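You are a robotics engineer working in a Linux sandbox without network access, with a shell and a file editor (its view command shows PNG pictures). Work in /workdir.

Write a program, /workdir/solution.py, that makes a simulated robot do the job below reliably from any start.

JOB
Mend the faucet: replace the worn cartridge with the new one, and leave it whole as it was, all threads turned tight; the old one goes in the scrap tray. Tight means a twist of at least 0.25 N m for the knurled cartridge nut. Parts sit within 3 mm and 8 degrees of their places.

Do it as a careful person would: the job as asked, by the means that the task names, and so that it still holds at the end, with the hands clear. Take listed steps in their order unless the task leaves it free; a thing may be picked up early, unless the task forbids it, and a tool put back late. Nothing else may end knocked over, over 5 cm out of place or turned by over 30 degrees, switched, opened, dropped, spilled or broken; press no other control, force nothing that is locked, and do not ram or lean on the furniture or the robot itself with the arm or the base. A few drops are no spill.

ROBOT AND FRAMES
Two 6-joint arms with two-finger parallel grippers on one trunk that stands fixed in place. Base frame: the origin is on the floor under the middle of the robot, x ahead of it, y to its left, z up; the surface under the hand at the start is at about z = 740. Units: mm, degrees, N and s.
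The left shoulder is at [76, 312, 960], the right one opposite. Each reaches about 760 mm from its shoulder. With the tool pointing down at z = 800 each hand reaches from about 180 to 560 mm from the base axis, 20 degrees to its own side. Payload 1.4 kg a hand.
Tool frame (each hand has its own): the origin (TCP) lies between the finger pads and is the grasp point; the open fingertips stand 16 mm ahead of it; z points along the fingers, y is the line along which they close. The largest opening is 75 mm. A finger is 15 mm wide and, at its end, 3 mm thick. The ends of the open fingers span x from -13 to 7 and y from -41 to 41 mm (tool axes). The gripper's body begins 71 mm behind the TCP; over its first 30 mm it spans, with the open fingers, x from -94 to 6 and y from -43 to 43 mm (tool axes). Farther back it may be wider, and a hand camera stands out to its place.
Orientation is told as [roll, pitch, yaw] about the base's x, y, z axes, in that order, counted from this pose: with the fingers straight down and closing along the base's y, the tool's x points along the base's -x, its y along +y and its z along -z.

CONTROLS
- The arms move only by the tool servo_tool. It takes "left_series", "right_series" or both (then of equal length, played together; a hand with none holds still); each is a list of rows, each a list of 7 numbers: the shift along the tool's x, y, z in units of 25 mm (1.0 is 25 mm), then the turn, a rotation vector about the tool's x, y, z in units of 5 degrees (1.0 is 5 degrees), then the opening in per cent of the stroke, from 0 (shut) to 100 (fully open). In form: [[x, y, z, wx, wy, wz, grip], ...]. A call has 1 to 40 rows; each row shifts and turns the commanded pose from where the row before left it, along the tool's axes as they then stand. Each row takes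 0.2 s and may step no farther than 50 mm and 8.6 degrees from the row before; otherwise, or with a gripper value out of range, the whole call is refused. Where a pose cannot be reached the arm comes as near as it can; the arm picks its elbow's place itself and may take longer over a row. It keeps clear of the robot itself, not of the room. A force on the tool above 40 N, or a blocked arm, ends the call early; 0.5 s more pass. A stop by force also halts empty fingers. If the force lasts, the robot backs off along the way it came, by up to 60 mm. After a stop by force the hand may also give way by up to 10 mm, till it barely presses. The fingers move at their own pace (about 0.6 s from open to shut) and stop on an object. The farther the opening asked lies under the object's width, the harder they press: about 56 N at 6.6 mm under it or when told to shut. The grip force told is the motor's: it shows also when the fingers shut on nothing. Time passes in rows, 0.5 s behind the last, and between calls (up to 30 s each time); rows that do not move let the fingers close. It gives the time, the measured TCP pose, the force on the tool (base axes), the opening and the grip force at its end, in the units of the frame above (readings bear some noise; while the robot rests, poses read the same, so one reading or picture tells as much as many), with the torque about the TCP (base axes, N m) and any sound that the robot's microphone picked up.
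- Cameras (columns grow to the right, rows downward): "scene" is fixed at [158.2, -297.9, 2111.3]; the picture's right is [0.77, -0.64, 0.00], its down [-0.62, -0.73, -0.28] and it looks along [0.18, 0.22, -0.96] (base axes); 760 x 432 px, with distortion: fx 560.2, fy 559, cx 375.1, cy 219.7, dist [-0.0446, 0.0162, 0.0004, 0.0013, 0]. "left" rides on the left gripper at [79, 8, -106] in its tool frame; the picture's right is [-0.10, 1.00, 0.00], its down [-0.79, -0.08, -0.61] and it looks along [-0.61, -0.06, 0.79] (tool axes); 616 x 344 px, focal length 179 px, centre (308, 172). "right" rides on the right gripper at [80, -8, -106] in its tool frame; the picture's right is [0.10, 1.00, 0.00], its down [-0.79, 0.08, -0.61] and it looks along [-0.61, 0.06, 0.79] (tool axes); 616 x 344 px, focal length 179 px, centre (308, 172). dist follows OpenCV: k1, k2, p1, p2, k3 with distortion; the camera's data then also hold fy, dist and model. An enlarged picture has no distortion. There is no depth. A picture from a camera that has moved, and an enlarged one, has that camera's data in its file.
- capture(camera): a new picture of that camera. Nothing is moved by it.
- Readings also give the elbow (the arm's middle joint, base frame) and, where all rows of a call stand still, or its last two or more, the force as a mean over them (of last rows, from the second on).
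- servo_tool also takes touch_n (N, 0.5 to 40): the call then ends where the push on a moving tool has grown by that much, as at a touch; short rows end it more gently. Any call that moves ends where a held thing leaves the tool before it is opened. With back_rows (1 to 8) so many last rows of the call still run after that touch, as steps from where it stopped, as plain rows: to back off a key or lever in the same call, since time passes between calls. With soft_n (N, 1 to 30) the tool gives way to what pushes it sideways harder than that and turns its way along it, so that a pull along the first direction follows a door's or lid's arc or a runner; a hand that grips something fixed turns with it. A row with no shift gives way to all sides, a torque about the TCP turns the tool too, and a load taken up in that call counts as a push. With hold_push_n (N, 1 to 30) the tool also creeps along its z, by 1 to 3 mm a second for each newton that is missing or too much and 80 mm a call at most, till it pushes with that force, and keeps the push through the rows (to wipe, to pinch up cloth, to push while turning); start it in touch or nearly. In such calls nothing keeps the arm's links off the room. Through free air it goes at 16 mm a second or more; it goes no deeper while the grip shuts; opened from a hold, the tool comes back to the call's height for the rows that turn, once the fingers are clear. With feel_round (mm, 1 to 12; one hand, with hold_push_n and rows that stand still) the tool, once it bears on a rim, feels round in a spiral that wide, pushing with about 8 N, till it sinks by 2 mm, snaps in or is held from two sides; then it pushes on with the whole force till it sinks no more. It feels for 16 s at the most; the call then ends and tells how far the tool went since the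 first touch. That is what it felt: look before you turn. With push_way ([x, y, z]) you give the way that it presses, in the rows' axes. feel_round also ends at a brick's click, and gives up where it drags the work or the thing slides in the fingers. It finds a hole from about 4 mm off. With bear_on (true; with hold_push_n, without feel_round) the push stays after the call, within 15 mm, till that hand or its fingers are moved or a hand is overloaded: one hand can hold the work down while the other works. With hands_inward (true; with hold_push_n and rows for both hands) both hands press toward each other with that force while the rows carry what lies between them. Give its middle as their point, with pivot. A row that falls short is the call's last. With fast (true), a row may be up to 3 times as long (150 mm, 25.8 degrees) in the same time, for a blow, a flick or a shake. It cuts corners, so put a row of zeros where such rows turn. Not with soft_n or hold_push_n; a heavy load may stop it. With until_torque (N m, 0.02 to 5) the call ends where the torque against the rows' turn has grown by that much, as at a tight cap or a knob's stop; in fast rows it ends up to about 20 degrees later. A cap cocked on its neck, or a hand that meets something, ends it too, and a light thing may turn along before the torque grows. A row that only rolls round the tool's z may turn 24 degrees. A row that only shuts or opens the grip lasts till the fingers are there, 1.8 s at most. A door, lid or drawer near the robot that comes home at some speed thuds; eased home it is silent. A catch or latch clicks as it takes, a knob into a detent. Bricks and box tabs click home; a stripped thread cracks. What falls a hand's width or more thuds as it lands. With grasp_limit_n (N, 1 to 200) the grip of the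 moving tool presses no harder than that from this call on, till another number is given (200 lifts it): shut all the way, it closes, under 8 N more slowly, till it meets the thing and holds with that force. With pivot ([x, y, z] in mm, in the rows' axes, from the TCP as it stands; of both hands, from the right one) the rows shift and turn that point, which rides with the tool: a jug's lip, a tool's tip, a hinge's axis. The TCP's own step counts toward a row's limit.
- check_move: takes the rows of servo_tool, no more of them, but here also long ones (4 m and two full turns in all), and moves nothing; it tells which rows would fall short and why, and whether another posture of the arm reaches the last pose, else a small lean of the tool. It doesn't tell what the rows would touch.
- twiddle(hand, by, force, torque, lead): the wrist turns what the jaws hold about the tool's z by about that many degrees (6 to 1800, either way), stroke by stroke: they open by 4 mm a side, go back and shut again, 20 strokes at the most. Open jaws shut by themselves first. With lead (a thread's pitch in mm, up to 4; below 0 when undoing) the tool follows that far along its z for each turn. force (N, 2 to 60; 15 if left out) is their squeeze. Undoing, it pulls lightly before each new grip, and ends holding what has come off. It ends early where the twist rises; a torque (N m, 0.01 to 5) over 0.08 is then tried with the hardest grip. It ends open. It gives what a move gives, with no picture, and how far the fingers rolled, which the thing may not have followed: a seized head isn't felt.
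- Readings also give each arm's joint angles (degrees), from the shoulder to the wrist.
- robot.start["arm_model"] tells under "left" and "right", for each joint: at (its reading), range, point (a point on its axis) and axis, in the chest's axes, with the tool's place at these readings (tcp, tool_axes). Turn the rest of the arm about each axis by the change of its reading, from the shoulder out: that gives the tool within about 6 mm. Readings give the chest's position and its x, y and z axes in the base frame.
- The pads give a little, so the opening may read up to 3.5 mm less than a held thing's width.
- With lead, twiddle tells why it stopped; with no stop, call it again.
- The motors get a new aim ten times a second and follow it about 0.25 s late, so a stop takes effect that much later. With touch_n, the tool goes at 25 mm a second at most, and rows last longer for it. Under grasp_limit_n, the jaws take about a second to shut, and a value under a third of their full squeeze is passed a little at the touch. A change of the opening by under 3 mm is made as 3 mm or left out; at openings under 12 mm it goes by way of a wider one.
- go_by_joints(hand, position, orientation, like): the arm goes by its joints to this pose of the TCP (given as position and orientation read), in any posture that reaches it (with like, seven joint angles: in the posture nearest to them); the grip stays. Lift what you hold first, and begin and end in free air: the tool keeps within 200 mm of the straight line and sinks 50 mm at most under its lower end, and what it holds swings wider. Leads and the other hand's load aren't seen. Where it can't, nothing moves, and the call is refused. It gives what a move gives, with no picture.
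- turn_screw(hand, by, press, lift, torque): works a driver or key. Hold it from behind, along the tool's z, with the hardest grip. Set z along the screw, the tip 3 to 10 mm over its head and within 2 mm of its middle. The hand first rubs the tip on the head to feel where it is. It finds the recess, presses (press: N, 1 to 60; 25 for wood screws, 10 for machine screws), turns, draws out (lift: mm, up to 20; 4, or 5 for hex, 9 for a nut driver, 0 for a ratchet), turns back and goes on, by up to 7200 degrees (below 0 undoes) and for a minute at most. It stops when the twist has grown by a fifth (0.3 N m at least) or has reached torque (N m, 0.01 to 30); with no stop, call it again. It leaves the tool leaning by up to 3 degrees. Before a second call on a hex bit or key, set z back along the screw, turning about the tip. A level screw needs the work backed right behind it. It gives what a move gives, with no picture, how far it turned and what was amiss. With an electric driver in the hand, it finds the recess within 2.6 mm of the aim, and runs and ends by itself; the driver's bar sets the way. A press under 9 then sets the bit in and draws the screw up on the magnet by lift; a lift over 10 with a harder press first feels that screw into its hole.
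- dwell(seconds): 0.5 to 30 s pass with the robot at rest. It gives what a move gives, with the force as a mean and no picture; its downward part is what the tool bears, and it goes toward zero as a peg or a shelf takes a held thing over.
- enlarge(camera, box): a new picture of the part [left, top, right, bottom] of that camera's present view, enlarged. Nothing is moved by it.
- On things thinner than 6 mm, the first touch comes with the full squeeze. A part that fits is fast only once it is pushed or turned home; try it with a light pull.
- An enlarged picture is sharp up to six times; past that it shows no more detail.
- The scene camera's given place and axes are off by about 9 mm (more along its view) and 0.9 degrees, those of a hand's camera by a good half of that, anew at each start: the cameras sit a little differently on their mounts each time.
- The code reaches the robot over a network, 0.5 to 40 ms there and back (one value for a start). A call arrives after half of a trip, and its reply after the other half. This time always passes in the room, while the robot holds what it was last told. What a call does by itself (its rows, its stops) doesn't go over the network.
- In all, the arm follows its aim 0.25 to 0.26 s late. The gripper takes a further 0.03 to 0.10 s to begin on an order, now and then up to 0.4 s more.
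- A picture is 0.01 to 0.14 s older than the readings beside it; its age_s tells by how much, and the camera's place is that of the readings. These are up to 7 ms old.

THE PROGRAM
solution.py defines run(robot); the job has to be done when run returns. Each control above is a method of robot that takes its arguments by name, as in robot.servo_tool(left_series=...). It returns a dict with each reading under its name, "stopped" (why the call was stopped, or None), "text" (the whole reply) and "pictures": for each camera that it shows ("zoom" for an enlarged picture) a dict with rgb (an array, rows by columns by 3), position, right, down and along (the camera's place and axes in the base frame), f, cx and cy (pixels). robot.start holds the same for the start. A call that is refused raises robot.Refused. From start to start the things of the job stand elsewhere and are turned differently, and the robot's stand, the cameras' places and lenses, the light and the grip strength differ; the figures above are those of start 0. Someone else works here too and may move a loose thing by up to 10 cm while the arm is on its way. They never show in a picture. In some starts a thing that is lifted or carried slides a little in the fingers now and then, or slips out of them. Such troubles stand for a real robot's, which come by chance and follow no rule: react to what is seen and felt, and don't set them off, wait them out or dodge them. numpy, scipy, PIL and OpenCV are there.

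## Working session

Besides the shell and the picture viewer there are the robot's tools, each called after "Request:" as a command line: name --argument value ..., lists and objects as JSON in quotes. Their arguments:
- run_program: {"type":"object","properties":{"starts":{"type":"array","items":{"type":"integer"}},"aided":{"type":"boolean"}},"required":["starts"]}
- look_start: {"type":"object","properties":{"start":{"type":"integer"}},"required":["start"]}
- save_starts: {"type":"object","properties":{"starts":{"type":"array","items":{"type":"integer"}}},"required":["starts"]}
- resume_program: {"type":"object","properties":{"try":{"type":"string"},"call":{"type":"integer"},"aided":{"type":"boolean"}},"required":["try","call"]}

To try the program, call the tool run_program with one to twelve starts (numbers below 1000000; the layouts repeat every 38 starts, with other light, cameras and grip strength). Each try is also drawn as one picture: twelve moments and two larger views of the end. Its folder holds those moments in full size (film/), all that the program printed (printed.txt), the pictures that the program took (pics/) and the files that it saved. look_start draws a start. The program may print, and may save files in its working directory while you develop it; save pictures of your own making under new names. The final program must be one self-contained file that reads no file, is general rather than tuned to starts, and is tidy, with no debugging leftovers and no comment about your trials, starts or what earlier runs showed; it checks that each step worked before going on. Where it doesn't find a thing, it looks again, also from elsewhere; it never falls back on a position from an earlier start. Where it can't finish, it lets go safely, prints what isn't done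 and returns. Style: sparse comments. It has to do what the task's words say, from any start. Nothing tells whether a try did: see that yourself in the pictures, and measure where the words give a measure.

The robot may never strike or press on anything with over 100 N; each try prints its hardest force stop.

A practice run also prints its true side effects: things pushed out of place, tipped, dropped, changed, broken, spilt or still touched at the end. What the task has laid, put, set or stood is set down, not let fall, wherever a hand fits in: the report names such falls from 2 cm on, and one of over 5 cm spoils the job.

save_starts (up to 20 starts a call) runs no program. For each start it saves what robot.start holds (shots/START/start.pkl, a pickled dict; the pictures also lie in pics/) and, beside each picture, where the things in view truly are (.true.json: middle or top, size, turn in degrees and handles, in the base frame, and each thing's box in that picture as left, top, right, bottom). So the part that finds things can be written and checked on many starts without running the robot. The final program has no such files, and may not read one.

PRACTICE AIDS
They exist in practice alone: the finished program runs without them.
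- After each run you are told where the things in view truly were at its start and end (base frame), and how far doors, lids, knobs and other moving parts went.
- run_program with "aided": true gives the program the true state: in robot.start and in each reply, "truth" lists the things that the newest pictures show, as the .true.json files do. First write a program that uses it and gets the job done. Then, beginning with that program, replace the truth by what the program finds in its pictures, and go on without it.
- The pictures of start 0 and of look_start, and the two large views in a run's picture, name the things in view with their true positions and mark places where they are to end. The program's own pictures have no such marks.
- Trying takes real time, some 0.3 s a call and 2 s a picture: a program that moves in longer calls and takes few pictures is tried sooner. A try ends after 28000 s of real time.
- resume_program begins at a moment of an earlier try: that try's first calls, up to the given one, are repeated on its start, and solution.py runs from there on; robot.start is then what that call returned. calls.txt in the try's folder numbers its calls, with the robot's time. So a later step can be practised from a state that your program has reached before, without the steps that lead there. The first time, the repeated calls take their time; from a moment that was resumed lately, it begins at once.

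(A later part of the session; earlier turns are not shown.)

```bash
cd /workdir; cat src/f_bench.py
```

```text
# ---------------------------------------------------------------- the table from above

CELL = 5.0
GRID = np.mgrid[0:1000:CELL, -800:800:CELL].transpose(1, 2, 0)
LIFT = 80.0

# Poses for a part with the cost of each; `mounted` tells whether they are on the faucet.
Goal = namedtuple('Goal', 'poses costs mounted')


def cells(points):
    index = np.clip(np.rint((points[..., :2] - GRID[0, 0]) / CELL), 0, np.array(GRID.shape[:2]) - 1).astype(int)
    return index[..., 0], index[..., 1]


def grown(image, radius):
    """A mask or height map widened by a radius, or narrowed by a negative one."""
    disc = cv2.getStructuringElement(cv2.MORPH_ELLIPSE, (2 * round(abs(radius) / CELL) + 1,) * 2)
    return (cv2.dilate if radius > 0 else cv2.erode)(image.astype(np.float32), disc).astype(image.dtype)


def top_view(picture, eye, level=0.0):
    return picture.colours(apply(inv(eye), np.dstack([GRID, np.full(GRID.shape[:2], TABLE + level)])))


def patches(picture, eye, thing):
    """Patches on the table that look like the thing, the likeliest first; each as the poses it would have there."""
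    view = top_view(picture, eye, thing.level)
    count, labels = cv2.connectedComponents(grown(grown(view == thing.colour, 10), -10).astype(np.uint8))
    found = []
    for patch in (labels == k for k in range(1, count)):
        size = patch.sum() * CELL ** 2 / thing.area
        if 0.2 < size < 4 and np.mean(view[grown(patch, 25) & ~grown(patch, 10)] == 'table') > 0.3:
            middle, (length, breadth), angle = cv2.minAreaRect(GRID[patch].astype(np.float32))
            yaw = angle - 90 * (length > breadth)
            far = 0 if thing.at is None else norm(middle - thing.T[:2, 3]) / 150
            found.append((abs(np.log(size)) + far, [upright((*middle, TABLE), yaw + turn) @ pose(-thing.middle) for turn in thing.turns]))
    return [poses for _, poses in sorted(found, key=lambda item: item[0])[:3]]


def gaps(tools, points, ground):
    """How high the lowest of the points stays over the ground, at each pose of the tool."""
    found = [np.zeros(0)]
    for first in range(0, len(tools), 2000):
        T = tools[first:first + 2000]
        room = points @ T[:, :3, :3].transpose(0, 2, 1) + T[:, None, :3, 3]
        found.append((room[..., 2] - ground[cells(room)]).min(1))
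    return np.concatenate(found)


class Bench:
    """What stands where, and how the hands get about and look at it."""

    def __init__(self, robot):
        self.robot, self.arms = robot, [Arm(robot, 'left'), Arm(robot, 'right')]
        self.faucet = Thing('faucet', BODY, 'teal', 7000, 8, (90, 270, 0, 180))
        self.tray = Thing('scrap tray', TRAY, 'yellow', 13000, 12)
        self.worn, self.new = cartridge('worn cartridge', 'brown'), cartridge('new cartridge', 'blue')
        self.nut = Part('nut', NUT, 'yellow', 1800, 10, width=47, tips=2, seat=88, mouth=104.5, capture=1.2)
        self.ring = Part('ring', RING, 'red', 850, 6, width=31.3, tips=2, seat=103, mouth=116, capture=1.3)
        self.dome = Part('dome', DOME, 'grey', 1100, 30, width=52.4, tips=3, seat=86, mouth=102.7, capture=1.0)
        self.lever = Part('lever', LEVER, 'grey', 2000, 22, (0, 180), width=29.4, tips=2, seat=120.5, mouth=138, capture=0.6,
                          yaws=(90,), tilts=(0, 5, -5, -10, -20))
        self.lever.middle = np.array([0, 35.5, 0])
        self.things = [self.faucet, self.tray, self.worn, self.new, self.nut, self.ring, self.dome, self.lever]
        for part in self.worn, self.nut, self.ring, self.dome, self.lever:
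            part.base, part.at = self.faucet, upright((0, 0, part.seat))
        self.lever.at = stepped(self.lever.at, (0, 0, 0, -3, 0, 0))
        self.clutter = np.full(GRID.shape[:2], TABLE + 1)
        self.table_hues = {}
        for name, shot in robot.start['pictures'].items():
            picture = Picture(shot)
            pixels = picture.project(apply(inv(camera_pose(shot)), np.mgrid[250:650:10, -450:450:10, TABLE:TABLE + 1].reshape(3, -1).T))
            hues = picture.at(picture.hues, pixels[picture.shows(pixels)])
            self.table_hues[name] = np.median(np.vstack([hues[hues[:, 0] > 0.1], (0.2, -0.05)]), axis=0)
        self.scene_shift = np.zeros(3)

    def standing(self):
        held = [arm.held for arm in self.arms]
        return [thing for thing in self.things if thing not in held and (thing.base or thing).at is not None]

    # -------- keeping clear

    def ground(self, skip=()):
        """How high things stand on and near each cell."""
        heights = self.clutter.copy()
        for thing in self.standing():
            if thing not in skip and thing.base not in skip:
                points = apply(thing.T, thing.points)
                np.maximum.at(heights, cells(points), points[:, 2])
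        return grown(heights, 10)

    def rate(self, arm, part, tools, mounted):
        """The cost of taking or leaving the part with the tool at each pose; infinite where that can't be done."""
        flat = tools.reshape(-1, 4, 4)
        lean = np.degrees(np.arccos(np.clip(-flat[:, 2, 2], -1, 1)))
        costs = np.where(mounted & (lean > 22), np.inf, lean / 25)
        for height in 0, self.lift(part, mounted):
            spare = arm.solve(raised(flat, height))[1]
            costs += np.where(spare > 2.5, 8 / spare.clip(2.5, 30), np.inf)
        ground, able = self.ground([part, self.faucet] if mounted else [part]), np.isfinite(costs)
        for heights, cost in (ground, np.inf), (grown(ground, 15), 1.0):
            costs[able] += np.where(gaps(flat[able], hand_points(part.opening), heights) > -0.5, 0, cost)
        return costs.reshape(tools.shape[:-2])

    @staticmethod
    def lift(part, mounted):
        return part.clear + 9 - part.seat if mounted else LIFT

    def spots(self, part):
        """Bare places on the table for a part, the roomiest and nearest to the faucet first."""
        ground = self.ground([part])
        places = GRID[::8, ::8][ground[::8, ::8] <= TABLE]
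        poses = np.array([upright((*place, TABLE), yaw) for place in places if 280 < place[0] < 600 for yaw in range(0, 360, 30)])
        poses = poses.reshape(-1, 4, 4)
        poses = poses[gaps(poses, part.points, grown(ground, 15)) > -0.5]
        costs = np.linalg.norm(poses[:, :2, 3] - self.faucet.T[:2, 3], axis=1) / 400
        return Goal(poses, costs + 0.5 * (gaps(poses, part.points, grown(ground, 40)) < -0.5), False)

    def route(self, arm, goal):
        """Joint angles between which the hand and its load keep clear of everything, from here to the goal."""
        points = hand_points(arm.width)
        if arm.held:
            points = np.vstack([points, apply(arm.grasp, arm.held.points)])
        ground = np.maximum(self.ground(), TABLE + 55)
        ends = arm.true([arm.joints, goal])
        at_ends = gaps(ends, points, ground)

        def is_clear(a, b, margin):
            tools = arm.true(np.linspace(a, b, int(abs(b - a).max() / 1.2) + 3))
            needed = np.full(len(tools), margin)
            for end, gap in zip(ends, at_ends):
                near = np.linalg.norm(tools[:, :2, 3] - end[:2, 3], axis=1) < (45 if gap > 2 else 8)
                needed[near] = np.minimum(needed[near], gap - 2)
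            return np.all(gaps(tools, points, ground) >= needed)

        def stops(T):
            inward = (arm.chain.points[0] - T[:3, 3]) * (1, 1, 0)
            joints, spare = arm.solve([shifted(T, inward / norm(inward) * back + UP * up) for back in (0, 60, 130) for up in (0, 25, 70, 130)])
            return joints[spare > 1]

        for margin in 20.0, 8.0:
            firsts = [q for q in stops(ends[0]) if is_clear(arm.joints, q, margin)]
            lasts = [q for q in stops(ends[1]) if is_clear(q, goal, margin)]
            ways = [[arm.joints, a, b, goal] for a in [arm.joints, *firsts] for b in [goal, *lasts]]
            for way in sorted(ways, key=lambda way: np.sqrt(np.linalg.norm(np.diff(way, axis=0), axis=1)).sum()):
                if is_clear(way[1], way[2], margin):
                    return way
        raise Trouble('there is no clear way for the hand')

    def travel(self, arm, T):
        for other in self.arms:
            if other is not arm and T is not arm.home and norm(other.tool[:3, 3] - other.home[:3, 3]) > 40:
                self.travel(other, other.home)
        if not arm.tracked:
            arm.jump(arm.reading)
        (goal,), (spare,) = arm.solve(T)
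        if spare < 0:
            raise Trouble('the arm cannot reach that far')
        way, path = self.route(arm, goal), []
        for a, b in zip(way, way[1:]):
            tools = arm.true(np.linspace(a, b, 9))
            length = 8 * max(max(norm(s[:3]) / 38, norm(s[3:]) / 6.5) for s in map(between, tools, tools[1:]))
            path += [a + (b - a) * s for s in eased(length) if length > 0.01]
        arm.follow(path or [goal])
        if arm.stopped or norm(arm.tool[:3, 3] - T[:3, 3]) > 20:
            arm.lose_track()
            raise Trouble('the arm was held up on its way')

    # -------- seeing

    def shoot(self, arm, points, margin=8.0):
        points = np.vstack([points + step * margin for step in np.vstack([np.eye(3), -np.eye(3)])])
        if arm.held:
            points = np.vstack([points, apply(arm.tool @ arm.grasp, arm.held.points * 1.2)])
        picture = arm.picture(points)
        picture.table_hue = self.table_hues[arm.side]
        arm.cover_fingers(picture)
        return picture

    def shape_of(self, thing, without=None):
        return thing.shape + [Placed(piece, part.at) for part in self.standing() if part.base is thing and part is not without
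                              for piece in part.shape]

    def solids(self, arm, thing, T):
        """What may hide a thing at T from the camera."""
        back = inv(arm.eye)
        found = [(other.shape, back @ other.T) for other in self.standing()
                 if thing not in (other, other.base) and norm(other.T[:2, 3] - T[:2, 3]) < 130]
        return found + [(arm.held.shape, inv(arm.camera) @ arm.grasp)] if arm.held not in (None, thing) else found

    def sight(self, arm, picture, thing, poses, own):
        """Fit the thing to the picture near one of the poses, with the spread `own`; this also corrects the arm."""
        fits = []
        for T in poses:
            sway, prior = arm.sway(T), inv(arm.eye) @ T
            cov = sway @ arm.doubt @ sway.T + own
            fits.append((locate(picture, self.shape_of(thing), prior, cov, self.solids(arm, thing, T)), sway, cov, prior))
        fit, sway, cov, prior = max(fits, key=lambda item: item[0].score)
        if fit.score < 0.4 or fit.count < 20:
            return False
        arm.learn(sway, cov, between(prior, fit.T), fit.cov)
        T = arm.eye @ fit.T
        if thing.base:
            thing.at = inv(thing.base.T) @ T
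        else:
            thing.stand(T[:3, 3], yaw_of(T), arm)
        return True

    def sight_held(self, arm, picture):
        """Measure how the part lies in the fingers; it may have slid along the pads or swung between them."""
        part, prior = arm.held, inv(arm.camera) @ arm.grasp
        J = jacobian(lambda step: stepped(pose((-3, 0, 8)), step) @ pose((3, 0, -8)) @ arm.grasp, 6)
        others = self.solids(arm, part, arm.tool)
        for sigmas in (1.5, 0.6, 1.5, 0.7, 1.5, 1.5), (5, 0.7, 6, 0.8, 8, 3):
            fit = locate(picture, part.shape, prior, J @ spread(*sigmas) @ J.T, others)
            if fit.score > 0.5:
                break
        if fit.score > 0.35:
            arm.grasp = arm.camera @ fit.T
        return fit.score > 0.35

    def look(self, arm, thing):
        """Look at a thing where it is thought to be, and at the part in the hand."""
        base = thing.base or thing
        points = [apply(other.T, other.points) for other in self.standing() if base in (other, other.base)]
        sway = arm.sway(base.T)[:3]
        picture = self.shoot(arm, np.vstack(points), 8 + 2 * np.sqrt(np.diag(sway @ arm.doubt @ sway.T).max()))
        if arm.held and not self.sight_held(arm, picture):
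            raise Trouble(f'the {arm.held.name} cannot be made out in the fingers')
        own = spread(1, 1, 0.05, 0.02, 0.02, 0.3) if base is self.faucet else spread(4, 4, 0.4, 0.2, 0.2, 4)
        seen = self.sight(arm, picture, base, [base.T], own)
        if seen and thing.base:
            seen = self.sight(arm, picture, thing, [thing.T], spread(0.6, 0.6, 1, 1.5, 1.5, 3))
        return picture if seen else None

    def view(self, place, arms, level=30.0, shun=()):
        """Bring a hand's camera over a place, at a yaw unlike those to shun. Returns the arm."""
        yaws, tilts, aways = np.reshape(np.meshgrid(range(-120, 121, 15), (0, -15, -30, -45), (130, 200, 300)), (3, -1))
        tools = np.array([tool_at((*place[:2], TABLE + level), yaw, tilt) @ pose((0, 0, -away)) for yaw, tilt, away in zip(yaws, tilts, aways)])
        clear = gaps(tools, hand_points(75), np.maximum(grown(self.ground(), 25), TABLE + 60)) > 25
        alike = sum(abs(yaws - yaw) < 50 for yaw in shun)
        options = []
        for arm in arms:
            joints, spare = arm.solve(tools)
            costs = abs(joints - arm.joints).max(1) / 150 - tilts / 30 + aways / 50 + 8 / spare.clip(2, 30) + 3 * alike
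            costs[~clear | (spare < 4)] = np.inf
            options.append((costs.min(), arm, tools[costs.argmin()]))
        cost, arm, tool = min(options, key=lambda option: option[0])
        if np.isfinite(cost):
            self.travel(arm, tool)
            return arm

    def overview(self):
        """The scene camera's picture and pose, with the arms drawn back and blanked out."""
        for arm in self.arms:
            self.travel(arm, arm.home)
        height, width = self.robot.start['pictures']['scene']['rgb'].shape[:2]
        shot = self.robot.enlarge(camera='scene', box=[0, 0, width, height])['pictures']['zoom']
        picture, eye = Picture(shot), shifted(camera_pose(shot), self.scene_shift)
        picture.table_hue = self.table_hues['scene']
        for arm in self.arms:
            hand = apply(arm.tool, hand_points(75))
            for points in hand, [arm.chain.points[0], arm.elbow], [arm.elbow, apply(arm.tool, (-44, 0, -220))]:
                pad = 25 if points is hand else 75
                picture.cover(apply(inv(eye), np.vstack([points + step * pad for step in np.vstack([np.eye(3), -np.eye(3)])])))
        return picture, eye

    def places_for(self, thing):
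        """Where to look for a thing: where it was, where the scene camera shows its like, then all over the table."""
        if thing.at is not None:
            yield thing.T[:2, 3]
        for poses in patches(*self.overview(), thing):
            yield apply(poses[0], thing.middle)[:2]
        yield from itertools.product((520, 340), (250, 450, 50, -150, -350))

    def find(self, thing, arms=None):
        """Find a thing that stands on the table with a hand's camera."""
        level = 75 if thing is self.faucet else 30
        for place in self.places_for(thing):
            arm = self.view(place, arms or self.arms, level) or self.view(place, self.arms, level)
            if not arm:
                continue
            for poses in patches(self.shoot(arm, np.array([(*place, TABLE)]), 170), arm.eye, thing):
                middle = apply(poses[0], thing.middle)
                if norm(middle[:2] - place) > 60:
                    arm, place = self.view(middle, [arm], level) or arm, middle[:2]
                picture = self.shoot(arm, np.vstack([apply(T, thing.points) for T in poses]), 40 if thing is self.faucet else 25)
                if len(thing.turns) == 1 and thing.at is not None and thing is not self.tray:
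                    poses = [upright(poses[0][:3, 3], yaw_of(thing.T))]
                if self.sight(arm, picture, thing, poses, spread(9, 9, 0.4, 0.2, 0.2, 10)):
                    return
        raise Trouble(f'the {thing.name} was not found')

    def find_lug(self, part):
        """The stem tells a cartridge's yaw but for quarter turns; see on which side the lug stands out."""
        arm, shun = part.seen_by, []
        probes = np.mgrid[-1.5:1.6:1, 18.3:19.5:0.5, 27:34.5:1].reshape(3, -1).T
        for _ in range(4):
            picture = self.look(arm, part)
            if not picture:
                break
            shares = []
            for quarter in range(4):
                T = inv(arm.eye) @ stepped(part.T, (0, 0, 0, 0, 0, 90 * quarter))
                points = apply(T, probes)
                rays = probes - inv(T)[:3, 3]
                along = probes[:, None] + (rays / np.linalg.norm(rays, axis=1)[:, None])[:, None] * np.arange(-50, 51)[:, None]
                seen = picture.colours(points[~BARREL.contains(along, -0.7).any(1)])
                shares.append(np.sum(seen == part.colour) / (np.sum(seen != '') + 8))
            if max(shares) > 0.55 and sorted(shares)[-2] < 0.25:
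                part.stand(part.T[:3, 3], yaw_of(part.T) + 90 * np.argmax(shares), arm)
                return
            shun.append(yaw_of(arm.tool @ pose(turn=TOOL_DOWN)))
            self.view(part.T[:3, 3], [arm], shun=shun)
        part.seen_by = None
        raise Trouble(f'the lug of the {part.name} was not seen')

    def survey(self):
        for arm in self.arms:
            arm.jump(arm.home)
            arm.fingers(75)
            arm.find_camera()
        picture, eye = self.overview()
        self.chart(picture, eye)
        found = patches(picture, eye, self.faucet)
        if found:
            self.faucet.at = found[0][0]
        self.find(self.faucet)
        if found and norm(self.faucet.T[:3, 3] - found[0][0][:3, 3]) < 80:
            self.scene_shift = self.faucet.T[:3, 3] - found[0][0][:3, 3]
        eye = shifted(eye, self.scene_shift)
        self.chart(picture, eye)
        for thing in self.tray, self.new:
            found = patches(picture, eye, thing)
            if found:
                thing.at = found[0][0]
            else:
                self.find(thing)

    def chart(self, picture, eye):
        """Map what else stands about: low clutter, and large tall things such as the leaflet."""
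        view = top_view(picture, eye)
        tall = grown(grown(grown(view == 'grey', 25), -80), 60)
        depth = np.zeros(GRID.shape[:2])
        for row in range(1, len(depth)):
            depth[row] = (depth[row - 1] + CELL) * tall[row]
        specks = ~grown(grown(view != 'table', -5), 5)
        self.clutter = TABLE + np.where(specks, 0, np.where(np.isin(view, ('grey', 'green')), 35.0, 1.0))
        self.clutter = np.where(tall, TABLE + np.minimum(3 * depth, 235), self.clutter)
        self.clutter[GRID[..., 0] < 165] = TABLE + 200
```

```bash
cd /workdir; cat src/g_job.py
```

```text
# ---------------------------------------------------------------- the job

class Mender(Bench):

    def holder(self, part):
        return next((arm for arm in self.arms if arm.held is part), None)

    def plan(self, part, goal):
        """An arm and a grasp that bring the part to the goal; else those for a stop on the table, with that stop."""
        def best(costs):
            arm = min(self.arms, key=lambda arm: costs[arm].min(initial=np.inf))
            return (arm, part.grasps[costs[arm].argmin()]) if np.isfinite(costs[arm]).any() else None

        def rated(arm, goal, able=True):
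            costs = np.full((len(goal.poses), len(part.grasps)), np.inf)
            able = able & np.ones(len(part.grasps), bool)
            costs[:, able] = self.rate(arm, part, goal.poses[:, None] @ part.grasps[able], goal.mounted) + goal.costs[:, None]
            return costs

        start = {arm: rated(arm, Goal(part.T[None], np.zeros(1), bool(part.base)))[0] for arm in self.arms}
        choice = best({arm: start[arm] + rated(arm, goal, np.isfinite(start[arm])).min(0, initial=np.inf) for arm in self.arms})
        if choice:
            return *choice, None
        stops = self.spots(part)
        finish = {arm: rated(arm, goal).min(0, initial=np.inf) for arm in self.arms}
        onward = np.min([(rated(arm, stops, np.isfinite(finish[arm])) + finish[arm]).min(1) for arm in self.arms], axis=0)
        stops = Goal(stops.poses[np.isfinite(onward)], onward[np.isfinite(onward)], False)
        choice = best({arm: start[arm] + rated(arm, stops, np.isfinite(start[arm])).min(0, initial=np.inf) for arm in self.arms})
        if not choice:
            raise Trouble(f'no hand can bring the {part.name} where it has to go')
        return *choice, stops

    def take(self, part, goal):
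        """Pick the part up in a way that suits the goal, changing hands or grips on the table if need be."""
        for _ in range(8):
            arm = self.holder(part)
            if arm:
                if np.isfinite(self.rate(arm, part, goal.poses @ inv(arm.grasp), goal.mounted)).any():
                    return arm
                self.set_down(arm, self.spots(part))
            arm, grasp, stops = self.plan(part, goal)
            if not part.base and part.seen_by is not arm:
                self.find(part, [arm])
                if part is self.new:
                    self.find_lug(part)
            elif self.pick(arm, part, grasp) and stops:
                self.set_down(arm, stops)
        raise Trouble(f'the {part.name} could not be picked up')

    def close_on(self, arm, part, grasp, lift):
        """Come down on the part, looking on the way, and shut the fingers. Returns whether they hold it."""
        arm.fingers(part.opening)
        self.travel(arm, raised(part.T @ grasp, lift))
        for height in 5, 0:
            if not self.look(arm, part):
                break
            if height:
                arm.move(raised(part.T @ grasp, lift))
            arm.move(raised(part.T @ grasp, height), 10)
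            if arm.stopped or arm.tool[2, 3] - arm.aimed[2, 3] > 6:
                break
        else:
            arm.fingers(0)
            if abs(arm.width - part.width) < 2.5:
                arm.relax()
                return True
            arm.fingers(part.opening)
        arm.relax()
        arm.move(raised(arm.aimed, (part.T @ grasp)[2, 3] + lift - arm.aimed[2, 3]))
        part.seen_by = None
        return False

    def pick(self, arm, part, grasp):
        lift = self.lift(part, bool(part.base))
        if part.base:
            lift += part.seat - part.at[2, 3]
        if not self.close_on(arm, part, grasp, lift):
            return False
        arm.held, arm.grasp = part, inv(grasp)
        arm.move(raised(arm.aimed, lift), 6, free=False)
        if arm.stopped or arm.aimed[2, 3] - arm.tool[2, 3] > 8:
            arm.relax()
            self.let_go(arm, lift)
            raise Trouble(f'the {part.name} does not come off')
        part.base = None
        return True

    def let_go(self, arm, lift):
        part = arm.held
        arm.relax()
        arm.held = None
        arm.fingers(part.opening)
        arm.move(raised(arm.aimed, lift))

    def lower(self, arm, T):
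        """Put the held part down at T, by touch."""
        part = arm.held
        arm.move(raised(T @ inv(arm.grasp), LIFT))
        arm.move(raised(T @ inv(arm.grasp), 8), 10)
        for _ in range(8):
            if arm.stopped or arm.tool[2, 3] - arm.aimed[2, 3] > 4:
                break
            arm.move(raised(arm.aimed, -5), 3, free=False)
        found = arm.tool @ arm.grasp
        if abs(found[2, 3] - T[2, 3]) > 14:
            arm.relax()
            arm.move(raised(T @ inv(arm.grasp), LIFT))
            raise Trouble(f'the {part.name} found no footing')
        part.stand(found[:3, 3], yaw_of(found), arm)
        self.let_go(arm, LIFT)

    def hover(self, arm, goal):
        """Carry the held part over the best of the goal's poses, and return that."""
        part = arm.held
        costs = goal.costs + self.rate(arm, part, goal.poses @ inv(arm.grasp), goal.mounted)
        if not np.isfinite(costs).any():
            raise Trouble(f'the hand cannot bring the {part.name} there')
        T = goal.poses[costs.argmin()]
        self.travel(arm, raised(T @ inv(arm.grasp), self.lift(part, goal.mounted)))
        return T

    def set_down(self, arm, goal):
        part = arm.held
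        for _ in range(6):
            T = self.hover(arm, goal)
            footprint = np.zeros(GRID.shape[:2], bool)
            footprint[cells(apply(T, part.points))] = True
            footprint = grown(footprint, 20)
            points = np.c_[GRID[footprint], np.full(footprint.sum(), TABLE)]
            picture = self.shoot(arm, points)
            self.sight_held(arm, picture)
            picture.cover(apply(inv(arm.camera) @ arm.grasp, np.vstack([part.points + 3 * step for step in (*np.eye(3), *-np.eye(3))])))
            if np.sum(~np.isin(picture.colours(apply(inv(arm.eye), points)), ('', 'table'))) <= 4:
                return self.lower(arm, T)
            goal = goal._replace(costs=np.where(np.linalg.norm(goal.poses[:, :3, 3] - T[:3, 3], axis=1) < 60, np.inf, goal.costs))
        raise Trouble(f'there is no room to set the {part.name} down')

    def put_aside(self, part):
        if part.base or self.holder(part):
            self.set_down(self.take(part, self.spots(part)), self.spots(part))

    def in_tray(self):
        poses = [self.tray.T @ upright((0, y, 4), yaw) for y in (0, -15, 15) for yaw in range(0, 360, 30)]
        return Goal(np.array(poses), np.repeat([0, 0.7, 0.7], 12), False)

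    def scrap(self):
        for _ in range(4):
            arm = self.take(self.worn, self.in_tray())
            if self.tray.seen_by is not arm:
                self.find(self.tray, [arm])
                continue
            place = inv(self.tray.T) @ self.hover(arm, self.in_tray())
            if self.look(arm, self.tray):
                self.lower(arm, self.tray.T @ place)
                return
            self.tray.seen_by = None
        raise Trouble('the worn cartridge could not be brought to the tray')

    # -------- the nut

    def stroke(self, arm):
        """A lean of the hand, and the yaws between which it can work the nut."""
        yaws, options = np.arange(-150, 151, 5), []
        for tilt in 0, -5, -10, -15:
            tools = np.array([upright(self.nut.T[:3, 3], yaw) @ self.nut.grasp(0, tilt) for yaw in yaws])
            able = np.all([arm.solve(raised(tools, height))[1] > 6 for height in (-12, 12)], axis=0)
            able &= gaps(tools, hand_points(75), self.ground([self.faucet])) > 5
            for run in np.split(yaws, np.flatnonzero(np.diff(able)) + 1):
                if able[yaws == run[0]]:
                    reach, middle = min(130, run[-1] - run[0]), (run[0] + run[-1]) / 2
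                    options.append((reach + 3 * tilt, tilt, middle - reach / 2, middle + reach / 2))
        if not options:
            raise Trouble('the hand has no room to turn the nut')
        return max(options)[1:]

    def reach_nut(self, arm):
        """Bring the open fingers down round the nut."""
        grasps = self.nut.grasps[:, None] if False else self.nut.grasps
        costs = self.rate(arm, self.nut, self.nut.T @ grasps, True)
        tilt, low, high = self.stroke(arm)
        tools = self.nut.T @ grasps
        yaws = np.array([yaw_of(T @ pose(turn=TOOL_DOWN)) for T in tools])
        tool = tools[np.argmin(costs + 10 * ((yaws < low - 20) | (yaws > high + 20)))]
        grasp = inv(self.nut.T) @ tool
        arm.fingers(70)
        self.travel(arm, raised(tool, self.lift(self.nut, True)))
        if not self.look(arm, self.nut):
            raise Trouble('the nut is not seen on the faucet')
        arm.move(raised(self.nut.T @ grasp, self.lift(self.nut, True)))
        arm.move(self.nut.T @ grasp, 10)
        return tilt, low, high, grasp

    def grip_nut(self, arm, yaw, tilt, look):
        axis = self.nut.T[:3, 3]
        arm.turn(axis, wrap(yaw - yaw_of(arm.aimed @ pose(turn=TOOL_DOWN))))
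        if look:
            self.look(arm, self.faucet)
        arm.move(upright(self.nut.T[:3, 3], yaw) @ self.nut.grasp(0, tilt))
        arm.fingers(0)
        if abs(arm.width - self.nut.width) > 2.5:
            arm.fingers(70)
            raise Trouble('the fingers missed the nut')
        arm.relax()
        return self.nut.T[:3, 3]

    def screw(self, arm, axis, angle, rise, limit):
        """One stroke; it ends early where the twist grows by the limit. Returns how far the hand turned and rose."""
        before = arm.tool
        arm.turn(axis, angle, rise, until_torque=limit)
        turned, rose, stopped = yaw_of(arm.tool @ inv(before)), arm.tool[2, 3] - before[2, 3], arm.stopped
        self.nut.at[2, 3] = np.clip(self.nut.at[2, 3] + PITCH * turned / 360, self.nut.seat, self.nut.seat + 6.5)
        return turned, rose, stopped

    def leave_nut(self, arm, grasp):
        arm.fingers(70)
        tool = self.nut.T @ grasp
        arm.turn(self.nut.T[:3, 3], yaw_of(tool @ inv(arm.aimed)))
        arm.move(tool)
        arm.move(raised(tool, self.nut.clear + 9 - self.nut.at[2, 3]))

    def unscrew(self):
        arm = self.faucet.seen_by
        tilt, low, high, grasp = self.reach_nut(arm)
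        try:
            for count in range(int(8 * 360 / (high - low))):
                axis = self.grip_nut(arm, low, tilt, count % 3 == 0)
                _, rose, _ = self.screw(arm, axis, high - low, 10, 1.2)
                if rose > 6:
                    arm.move(raised(arm.aimed, -11), 4, free=False)
                arm.relax()
                arm.fingers(70)
                if rose > 6:
                    return
            raise Trouble('the nut does not come loose')
        finally:
            self.leave_nut(arm, grasp)

    def tighten(self):
        arm = self.faucet.seen_by
        tilt, low, high, grasp = self.reach_nut(arm)
        try:
            stopped = False
            for count in range(int(8 * 360 / (high - low))):
                axis = self.grip_nut(arm, (low + high) / 2 if stopped else high, tilt, stopped or count % 3 == 0)
                if stopped:
                    twist = 0.0
                    for _ in range(16):
                        arm.turn(axis, -1.5)
                        twist = -arm.torque[2] if False else abs(arm.torque[2])
                        if twist > 0.55 or arm.stopped:
                            break
                    stopped = False
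                else:
                    twist, stopped = 0.0, self.screw(arm, axis, low - high, -10, 0.25)[2]
                arm.relax()
                arm.fingers(70)
                if twist > 0.55:
                    return
            raise Trouble('the nut does not get tight')
        finally:
            self.leave_nut(arm, grasp)

    # -------- putting together

    def seats(self, part):
        yaws = (0,) if part in (self.new, self.lever) else range(0, 360, 15)
        poses = np.array([self.faucet.T @ upright((0, 0, part.seat), yaw) for yaw in yaws])
        return Goal(poses, np.where(np.array(yaws) == 0, 0, 0 if part is self.nut else 4.0), True)

    def offset(self, arm, seat):
        """Where the foot of the held part is, from its seat."""
        return (inv(self.faucet.T @ seat) @ arm.tool @ arm.grasp)[:3, 3]

    def bring(self, arm, seat, place, step=5.0, **options):
        arm.move(self.faucet.T @ seat @ pose(place) @ inv(arm.grasp), step, **options)

    def see_faucet(self, arm):
        if not self.look(arm, self.faucet):
            raise Trouble('the faucet is not seen')

    def enter(self, arm, seat):
        """Start the held part into its fit, by light touches round the place where it seems to belong."""
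        part = arm.held
        mouth = part.mouth - part.seat
        spots = np.mgrid[-4:4.1:0.2, -4:4.1:0.2].reshape(2, -1).T
        belief = np.exp(-0.5 * np.square(spots).sum(1) / 0.6 ** 2) + 0.04 * np.exp(-0.5 * np.square(spots).sum(1) / 1.5 ** 2)
        catches = 1 / (1 + np.exp((np.linalg.norm(spots[:, None] - spots, axis=2) - part.capture) / 0.2))
        for count in range(30):
            aim = spots[np.argmax(catches @ belief)]
            self.bring(arm, seat, (*aim, mouth + 3))
            if count % 3 == 0:
                self.see_faucet(arm)
            for _ in range(4):
                if norm(self.offset(arm, seat)[:2] - aim) < 0.5 * part.capture:
                    break
                self.bring(arm, seat, (*aim, mouth + 3))
            self.bring(arm, seat, (*aim, mouth - 8), 3, free=False)
            reached = self.offset(arm, seat)
            if reached[2] < mouth - 4:
                return reached[:2]
            belief *= 1 - 0.85 * catches[np.argmin(np.linalg.norm(spots - reached[:2], axis=1))]
        raise Trouble(f'the {part.name} does not go in')

    def fit(self, part):
        """Put a part on the faucet, as far as it goes without force."""
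        goal = self.seats(part)
        arm = self.take(part, goal)
        seat = inv(self.faucet.T) @ self.hover(arm, goal)
        high = self.lift(part, True)
        try:
            self.see_faucet(arm)
            self.bring(arm, seat, (0, 0, high))
            place = self.enter(arm, seat)
            self.bring(arm, seat, (*place, -9), free=False)
            if part is self.new:
                self.seat_lug(arm, seat)
            if part is self.dome:
                self.snap(arm)
            short = self.offset(arm, seat)[2] - (6 if part is self.nut else 0)
            if short > 3.5:
                raise Trouble(f'the {part.name} sticks {short:.0f} mm short of its seat')
        except Trouble:
            if arm.held:
                arm.relax()
                arm.move(raised(arm.aimed, high - self.offset(arm, seat)[2]), 6, free=False)
            raise
        part.base, part.at = self.faucet, raised(seat, 6 if part is self.nut else 0)
        self.let_go(arm, high - (6 if part is self.nut else 0))
        if not self.look(arm, part):
            raise Trouble(f'the {part.name} is not seen on the faucet')

    def seat_lug(self, arm, seat):
        """Turn the cartridge till its lug drops into the notch, then midway between the notch's sides."""
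        axis = self.faucet.T[:3, 3]
        for angle in 10, -20, 32, -44:
            if self.offset(arm, seat)[2] < 4:
                break
            arm.turn(axis, angle)
        else:
            return
        arm.relax()
        sides = []
        for way in 1, -1:
            arm.turn(axis, 18 * way, until_torque=0.2)
            sides.append(yaw_of(inv(self.faucet.T) @ arm.tool @ arm.grasp))
            arm.relax()
        arm.turn(axis, (sides[0] - sides[1]) / 2)

    def snap(self, arm):
        for _ in range(9):
            if 'snap' in arm.text or arm.stopped:
                break
            arm.move(raised(arm.aimed, -6), 3, free=False)
        if 'snap' not in arm.text:
            raise Trouble('the dome does not snap on')

    def steps(self):
        return [('find the faucet, the new cartridge and the tray', self.survey),
                *[(f'take the {part.name} off', lambda part=part: self.put_aside(part)) for part in (self.lever, self.dome, self.ring)],
                ('undo the nut', self.unscrew),
                ('take the nut off', lambda: self.put_aside(self.nut)),
                ('put the worn cartridge in the scrap tray', self.scrap),
                ('put the new cartridge in', lambda: self.fit(self.new)),
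                ('put the nut on', lambda: self.fit(self.nut)),
                ('tighten the nut', self.tighten),
                *[(f'put the {part.name} on', lambda part=part: self.fit(part)) for part in (self.ring, self.dome, self.lever)]]


def run(robot):
    mender = Mender(robot)
    steps = mender.steps()
    for done, (name, step) in enumerate(steps):
        for _ in range(4):
            try:
                step()
                break
            except (Trouble, robot.Refused) as trouble:
                print(f'{name}: {trouble}')
        else:
            print('Not done:', '; '.join(name for name, _ in steps[done:]))
            break
    else:
        print('The faucet is mended.')
    for arm in mender.arms:
        mender.travel(arm, arm.home)
```

```bash
cd /workdir; cat dev/hooks.py dev/build.sh dev/vt.py dev/mont.py; ls runs | tail -5; ls runs/029*
```

```text
# ================================================================ development only
import time as _time, functools as _ft, traceback as _tb, pickle as _pk
np.set_printoptions(precision=2, suppress=True, linewidth=220)
_LOG = open('log.txt', 'w'); _S = dict(calls=0, pics=0, truth={}, t=0, n=0, t0=_time.time(), depth=0)
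def _log(*a):
    print(f"[{_S['calls']:4d} {_S['t']:6.1f}]" + ' ' * _S['depth'], *a, file=_LOG, flush=True)
def _p(T):
    return 'None' if T is None else f'({T[0,3]:.1f},{T[1,3]:.1f},{T[2,3]:.1f} y{yaw_of(T):.1f} t{tilt_of(T):.1f})'
def _tp(T):
    D = T @ pose(turn=TOOL_DOWN); return _p(D)
class _Robot:
    def __init__(s, r): s.r = r; s.start = r.start; s.Refused = r.Refused
    def __getattr__(s, name):
        f = getattr(s.r, name)
        def g(**k):
            _S['calls'] += 1
            try: d = f(**k)
            except s.r.Refused as e:
                _log('REFUSED', name, e); raise
            _S['t'] = d.get('time_s', _S['t'])
            if name == 'enlarge': _S['pics'] += 1; _S['shot'] = d['pictures']['zoom']
            for t in d.get('truth', []):
                if 'centre' in t: _S['truth'][t['name']] = t
            if d.get('stopped'): _log('STOP', d['stopped'][:110])
            for l in d['text'].split('\n'):
                if l.startswith('heard') or 'short' in l: _log('TEXT', l[:200])
            return d
        return g
_NAMES = {'nut': 'knurled cartridge nut', 'ring': 'heat limit ring', 'dome': 'faucet dome', 'lever': 'faucet lever'}
def _true(name):
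    t = _S['truth'].get(_NAMES.get(name, name))
    return '' if not t else f"TRUE {t['centre'][:2]} foot {t['foot_top_z'][0]} y{wrap(t['yaw'] + 180):.0f} t{t['tilt']}"
def _wrap(cls, name, fmt):
    f = getattr(cls, name)
    def g(self, *a, **k):
        _S['depth'] += 1
        try: r = f(self, *a, **k)
        except Trouble as e:
            _S['depth'] -= 1; _log(name, 'TROUBLE', e); raise
        _S['depth'] -= 1
        _log(name, fmt(self, r, *a, **k)); return r
    setattr(cls, name, g)
_locate0 = locate; _FITS = []
def locate(picture, shape, prior, cov, others=(), keep=3):
    fit = _locate0(picture, shape, prior, cov, others, keep); _FITS.append((fit, picture, shape, prior, cov, others)); return fit
def _best(tag):
    fit, pic, shape, prior, cov, others = max(_FITS, key=lambda f: f[0].score); n = len(_FITS); _FITS.clear()
    e = outline(pic, shape, fit.T, others)
    _S.setdefault('draw', []).append((_S['calls'], tag, fit.score, pic.project(apply(fit.T, e[:, :3])).astype(np.float32), fit.T, prior, cov))
    return f'n{n} score {fit.score:.2f} match {fit.match:.2f} cnt {fit.count:.0f} d{between(prior, fit.T)}'
_wrap(Arm, 'find_camera', lambda s, r: f'{s.side} {_best("fingers")}')
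_wrap(Bench, 'sight', lambda s, r, arm, pic, th, poses, own: f'{arm.side[0]} {th.name} {r} {_best(th.name)} -> {_p(th.T) if th.at is not None else None} {_true(th.name)}')
_wrap(Bench, 'sight_held', lambda s, r, arm, pic: f'{arm.held.name} {r} {_best("held")} -> {_p(arm.tool @ arm.grasp)} {_true(arm.held.name)}')
_wrap(Bench, 'travel', lambda s, r, arm, T: f'{arm.side[0]} {_tp(T)} err {(arm.tool - T)[:3, 3]}')
_wrap(Bench, 'route', lambda s, r, arm, g: f'vias {int(norm(r[1] - r[0]) > 1e-6) + int(norm(r[3] - r[2]) > 1e-6)}')
_wrap(Bench, 'find', lambda s, r, th, *a: th.name)
_wrap(Bench, 'find_lug', lambda s, r, th: f'{_p(th.T)} {_true(th.name)}')
_wrap(Bench, 'survey', lambda s, r: f'shift {s.scene_shift} tray {_p(s.tray.T)} new {_p(s.new.T)}')
_wrap(Mender, 'plan', lambda s, r, part, goal: f'{part.name} {r[0].side} {_tp(part.T @ r[1])} stops {r[2] is not None}')
_wrap(Mender, 'close_on', lambda s, r, arm, part, *a: f'{part.name} {r} w {arm.width} tool {_tp(arm.tool)}')
_wrap(Mender, 'pick', lambda s, r, arm, part, g: f'{part.name} {r}')
_wrap(Mender, 'lower', lambda s, r, arm, T: f'{_p(T)}')
_wrap(Mender, 'screw', lambda s, r, arm, *a: f'turned {r[0]:.0f} rose {r[1]:.1f} torque {arm.torque} w {arm.width} off {(arm.tool - arm.aimed)[:3, 3]} {_true("nut")}')
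_wrap(Mender, 'bring', lambda s, r, arm, seat, place, *a, **k: f'{np.array(place)} -> {s.offset(arm, seat)}')
_wrap(Mender, 'enter', lambda s, r, arm, seat: f'{arm.held.name} {r}')
_wrap(Mender, 'fit', lambda s, r, part: f'{part.name} at {_p(part.at)} {_true(part.name)}')
_wrap(Mender, 'seat_lug', lambda s, r, arm, seat: f'{_p(arm.tool @ arm.grasp)}')
_wrap(Mender, 'snap', lambda s, r, arm: f'lag {(arm.tool - arm.aimed)[:3, 3]}')
_wrap(Mender, 'tighten', lambda s, r: f'{_true("nut")}')
_turn0 = Arm.turn
def _turn(s, point, angle, *a, **k):
    _turn0(s, point, angle, *a, **k)
    if abs(angle) < 50: _log(f'turn {angle:.1f} torque {s.torque} yaw {yaw_of(s.tool @ pose(turn=TOOL_DOWN)):.1f} z {s.tool[2, 3]:.1f} w {s.width}')
Arm.turn = _turn
_chart0 = Bench.chart
def _chart(s, pic, eye):
    _chart0(s, pic, eye); _S['clutter'] = s.clutter
Bench.chart = _chart
_steps0 = Mender.steps
def _steps(s):
    _S['m'] = s
    def mark(name, f):
        def g():
            _log('=====', name); f()
        return g
    return [(n, mark(n, f)) for n, f in _steps0(s)][:STEPS]
Mender.steps = _steps
_run0 = run
def run(robot):
    try: _run0(_Robot(robot))
    except Exception:
        _log(_tb.format_exc()); print(_tb.format_exc()[-700:])
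    m = _S.get('m')
    if m: _log('play', m.arms[0].play, 'errors', m.arms[0].errors, m.arms[1].errors)
    _pk.dump({k: _S.get(k) for k in ('draw', 'clutter')}, open('dbg.pkl', 'wb'))
    print(f"calls {_S['calls']} pics {_S['pics']} real {_time.time() - _S['t0']:.0f} cpu {_time.process_time():.0f}")
#!/bin/sh
# build.sh [dev [STEPS]]
cd /workdir
cat src/a_geom.py src/b_vision.py src/c_parts.py src/d_chain.py src/e_arm.py src/f_bench.py src/g_job.py > solution.py
if [ "$1" = dev ]; then echo "STEPS = ${2:-99}" >> solution.py; cat dev/hooks.py >> solution.py; fi
python3 -m py_compile solution.py && wc -l solution.py
import sys,json,glob,os,pickle,time
import numpy as np, cv2
from PIL import Image
np.set_printoptions(precision=2,suppress=True,linewidth=200)
def load_src(*names):
    g={}
    exec(compile(''.join(open(f'/workdir/src/{n}.py').read() for n in names),'src','exec'),g); return g
def shot(run,n):
    f=glob.glob(f'/workdir/runs/{run}*/pics/{n:03d}_*.png')[0]
    d=json.load(open(f[:-4]+'.json')); d['rgb']=np.array(Image.open(f).convert('RGB')); return d
def campose(d):
    T=np.eye(4); T[:3,:3]=np.array([d['right'],d['down'],d['along']]).T
    u,_,v=np.linalg.svd(T[:3,:3]); T[:3,:3]=u@v; T[:3,3]=d['position']; return T
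def draw(pic,items,k=2,text=''):
    im=cv2.resize(pic.rgb.astype(np.uint8),None,fx=k,fy=k,interpolation=cv2.INTER_CUBIC)
    cols=[(255,0,255),(0,255,255),(255,255,0),(255,128,0)]
    for i,u in enumerate(items):
        for p in u: cv2.circle(im,(int(((p[0]+.5)*k-.5)*16),int(((p[1]+.5)*k-.5)*16)),int(10*k),cols[i%4],-1,cv2.LINE_AA,4)
    cv2.putText(im,text,(4,16),cv2.FONT_HERSHEY_SIMPLEX,0.5,(255,255,0),1,cv2.LINE_AA)
    return im
def sheet(ims,cols=2,out='/tmp/m.png'):
    h=max(i.shape[0] for i in ims); w=max(i.shape[1] for i in ims)
    W=np.zeros((h*((len(ims)+cols-1)//cols),w*cols,3),np.uint8)
    for k,i in enumerate(ims): W[k//cols*h:k//cols*h+i.shape[0],k%cols*w:k%cols*w+i.shape[1]]=i
    Image.fromarray(W).save(out)
import sys,glob,os
from PIL import Image, ImageDraw
def mont(files,out,cols=2,scale=1):
    ims=[Image.open(f).convert('RGB') for f in files]
    w=int(max(i.width for i in ims)*scale);h=int(max(i.height for i in ims)*scale)
    W=Image.new('RGB',(w*cols,h*((len(ims)+cols-1)//cols)))
    for k,(im,f) in enumerate(zip(ims,files)):
        if scale!=1: im=im.resize((int(im.width*scale),int(im.height*scale)),Image.LANCZOS)
        ImageDraw.Draw(im).text((3,3),os.path.basename(f),fill=(255,255,0))
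        W.paste(im,((k%cols)*w,(k//cols)*h))
    W.save(out)
if __name__=='__main__':
    D=sys.argv[1]
    if D=='last': D=sorted(glob.glob('/workdir/runs/*'))[-1]
    else: D=glob.glob(f'/workdir/runs/{D}*')[0]
    pat=sys.argv[2] if len(sys.argv)>2 else 'zoom'
    fs=sorted(glob.glob(D+f'/pics/*{pat}*.png'),key=lambda f:int(os.path.basename(f).split('_')[0]))
    if len(sys.argv)>3: fs=eval('fs['+sys.argv[3]+']')
    cols=int(sys.argv[4]) if len(sys.argv)>4 else 2
    print(len(fs)); mont(fs,'/tmp/m.png',cols,float(sys.argv[5]) if len(sys.argv)>5 else 1)
027_start5
027_start6
027_start7
028_start5
029_start5
calls.txt
dbg.pkl
film
film.png
log.txt
pics
printed.txt
solution.py
```

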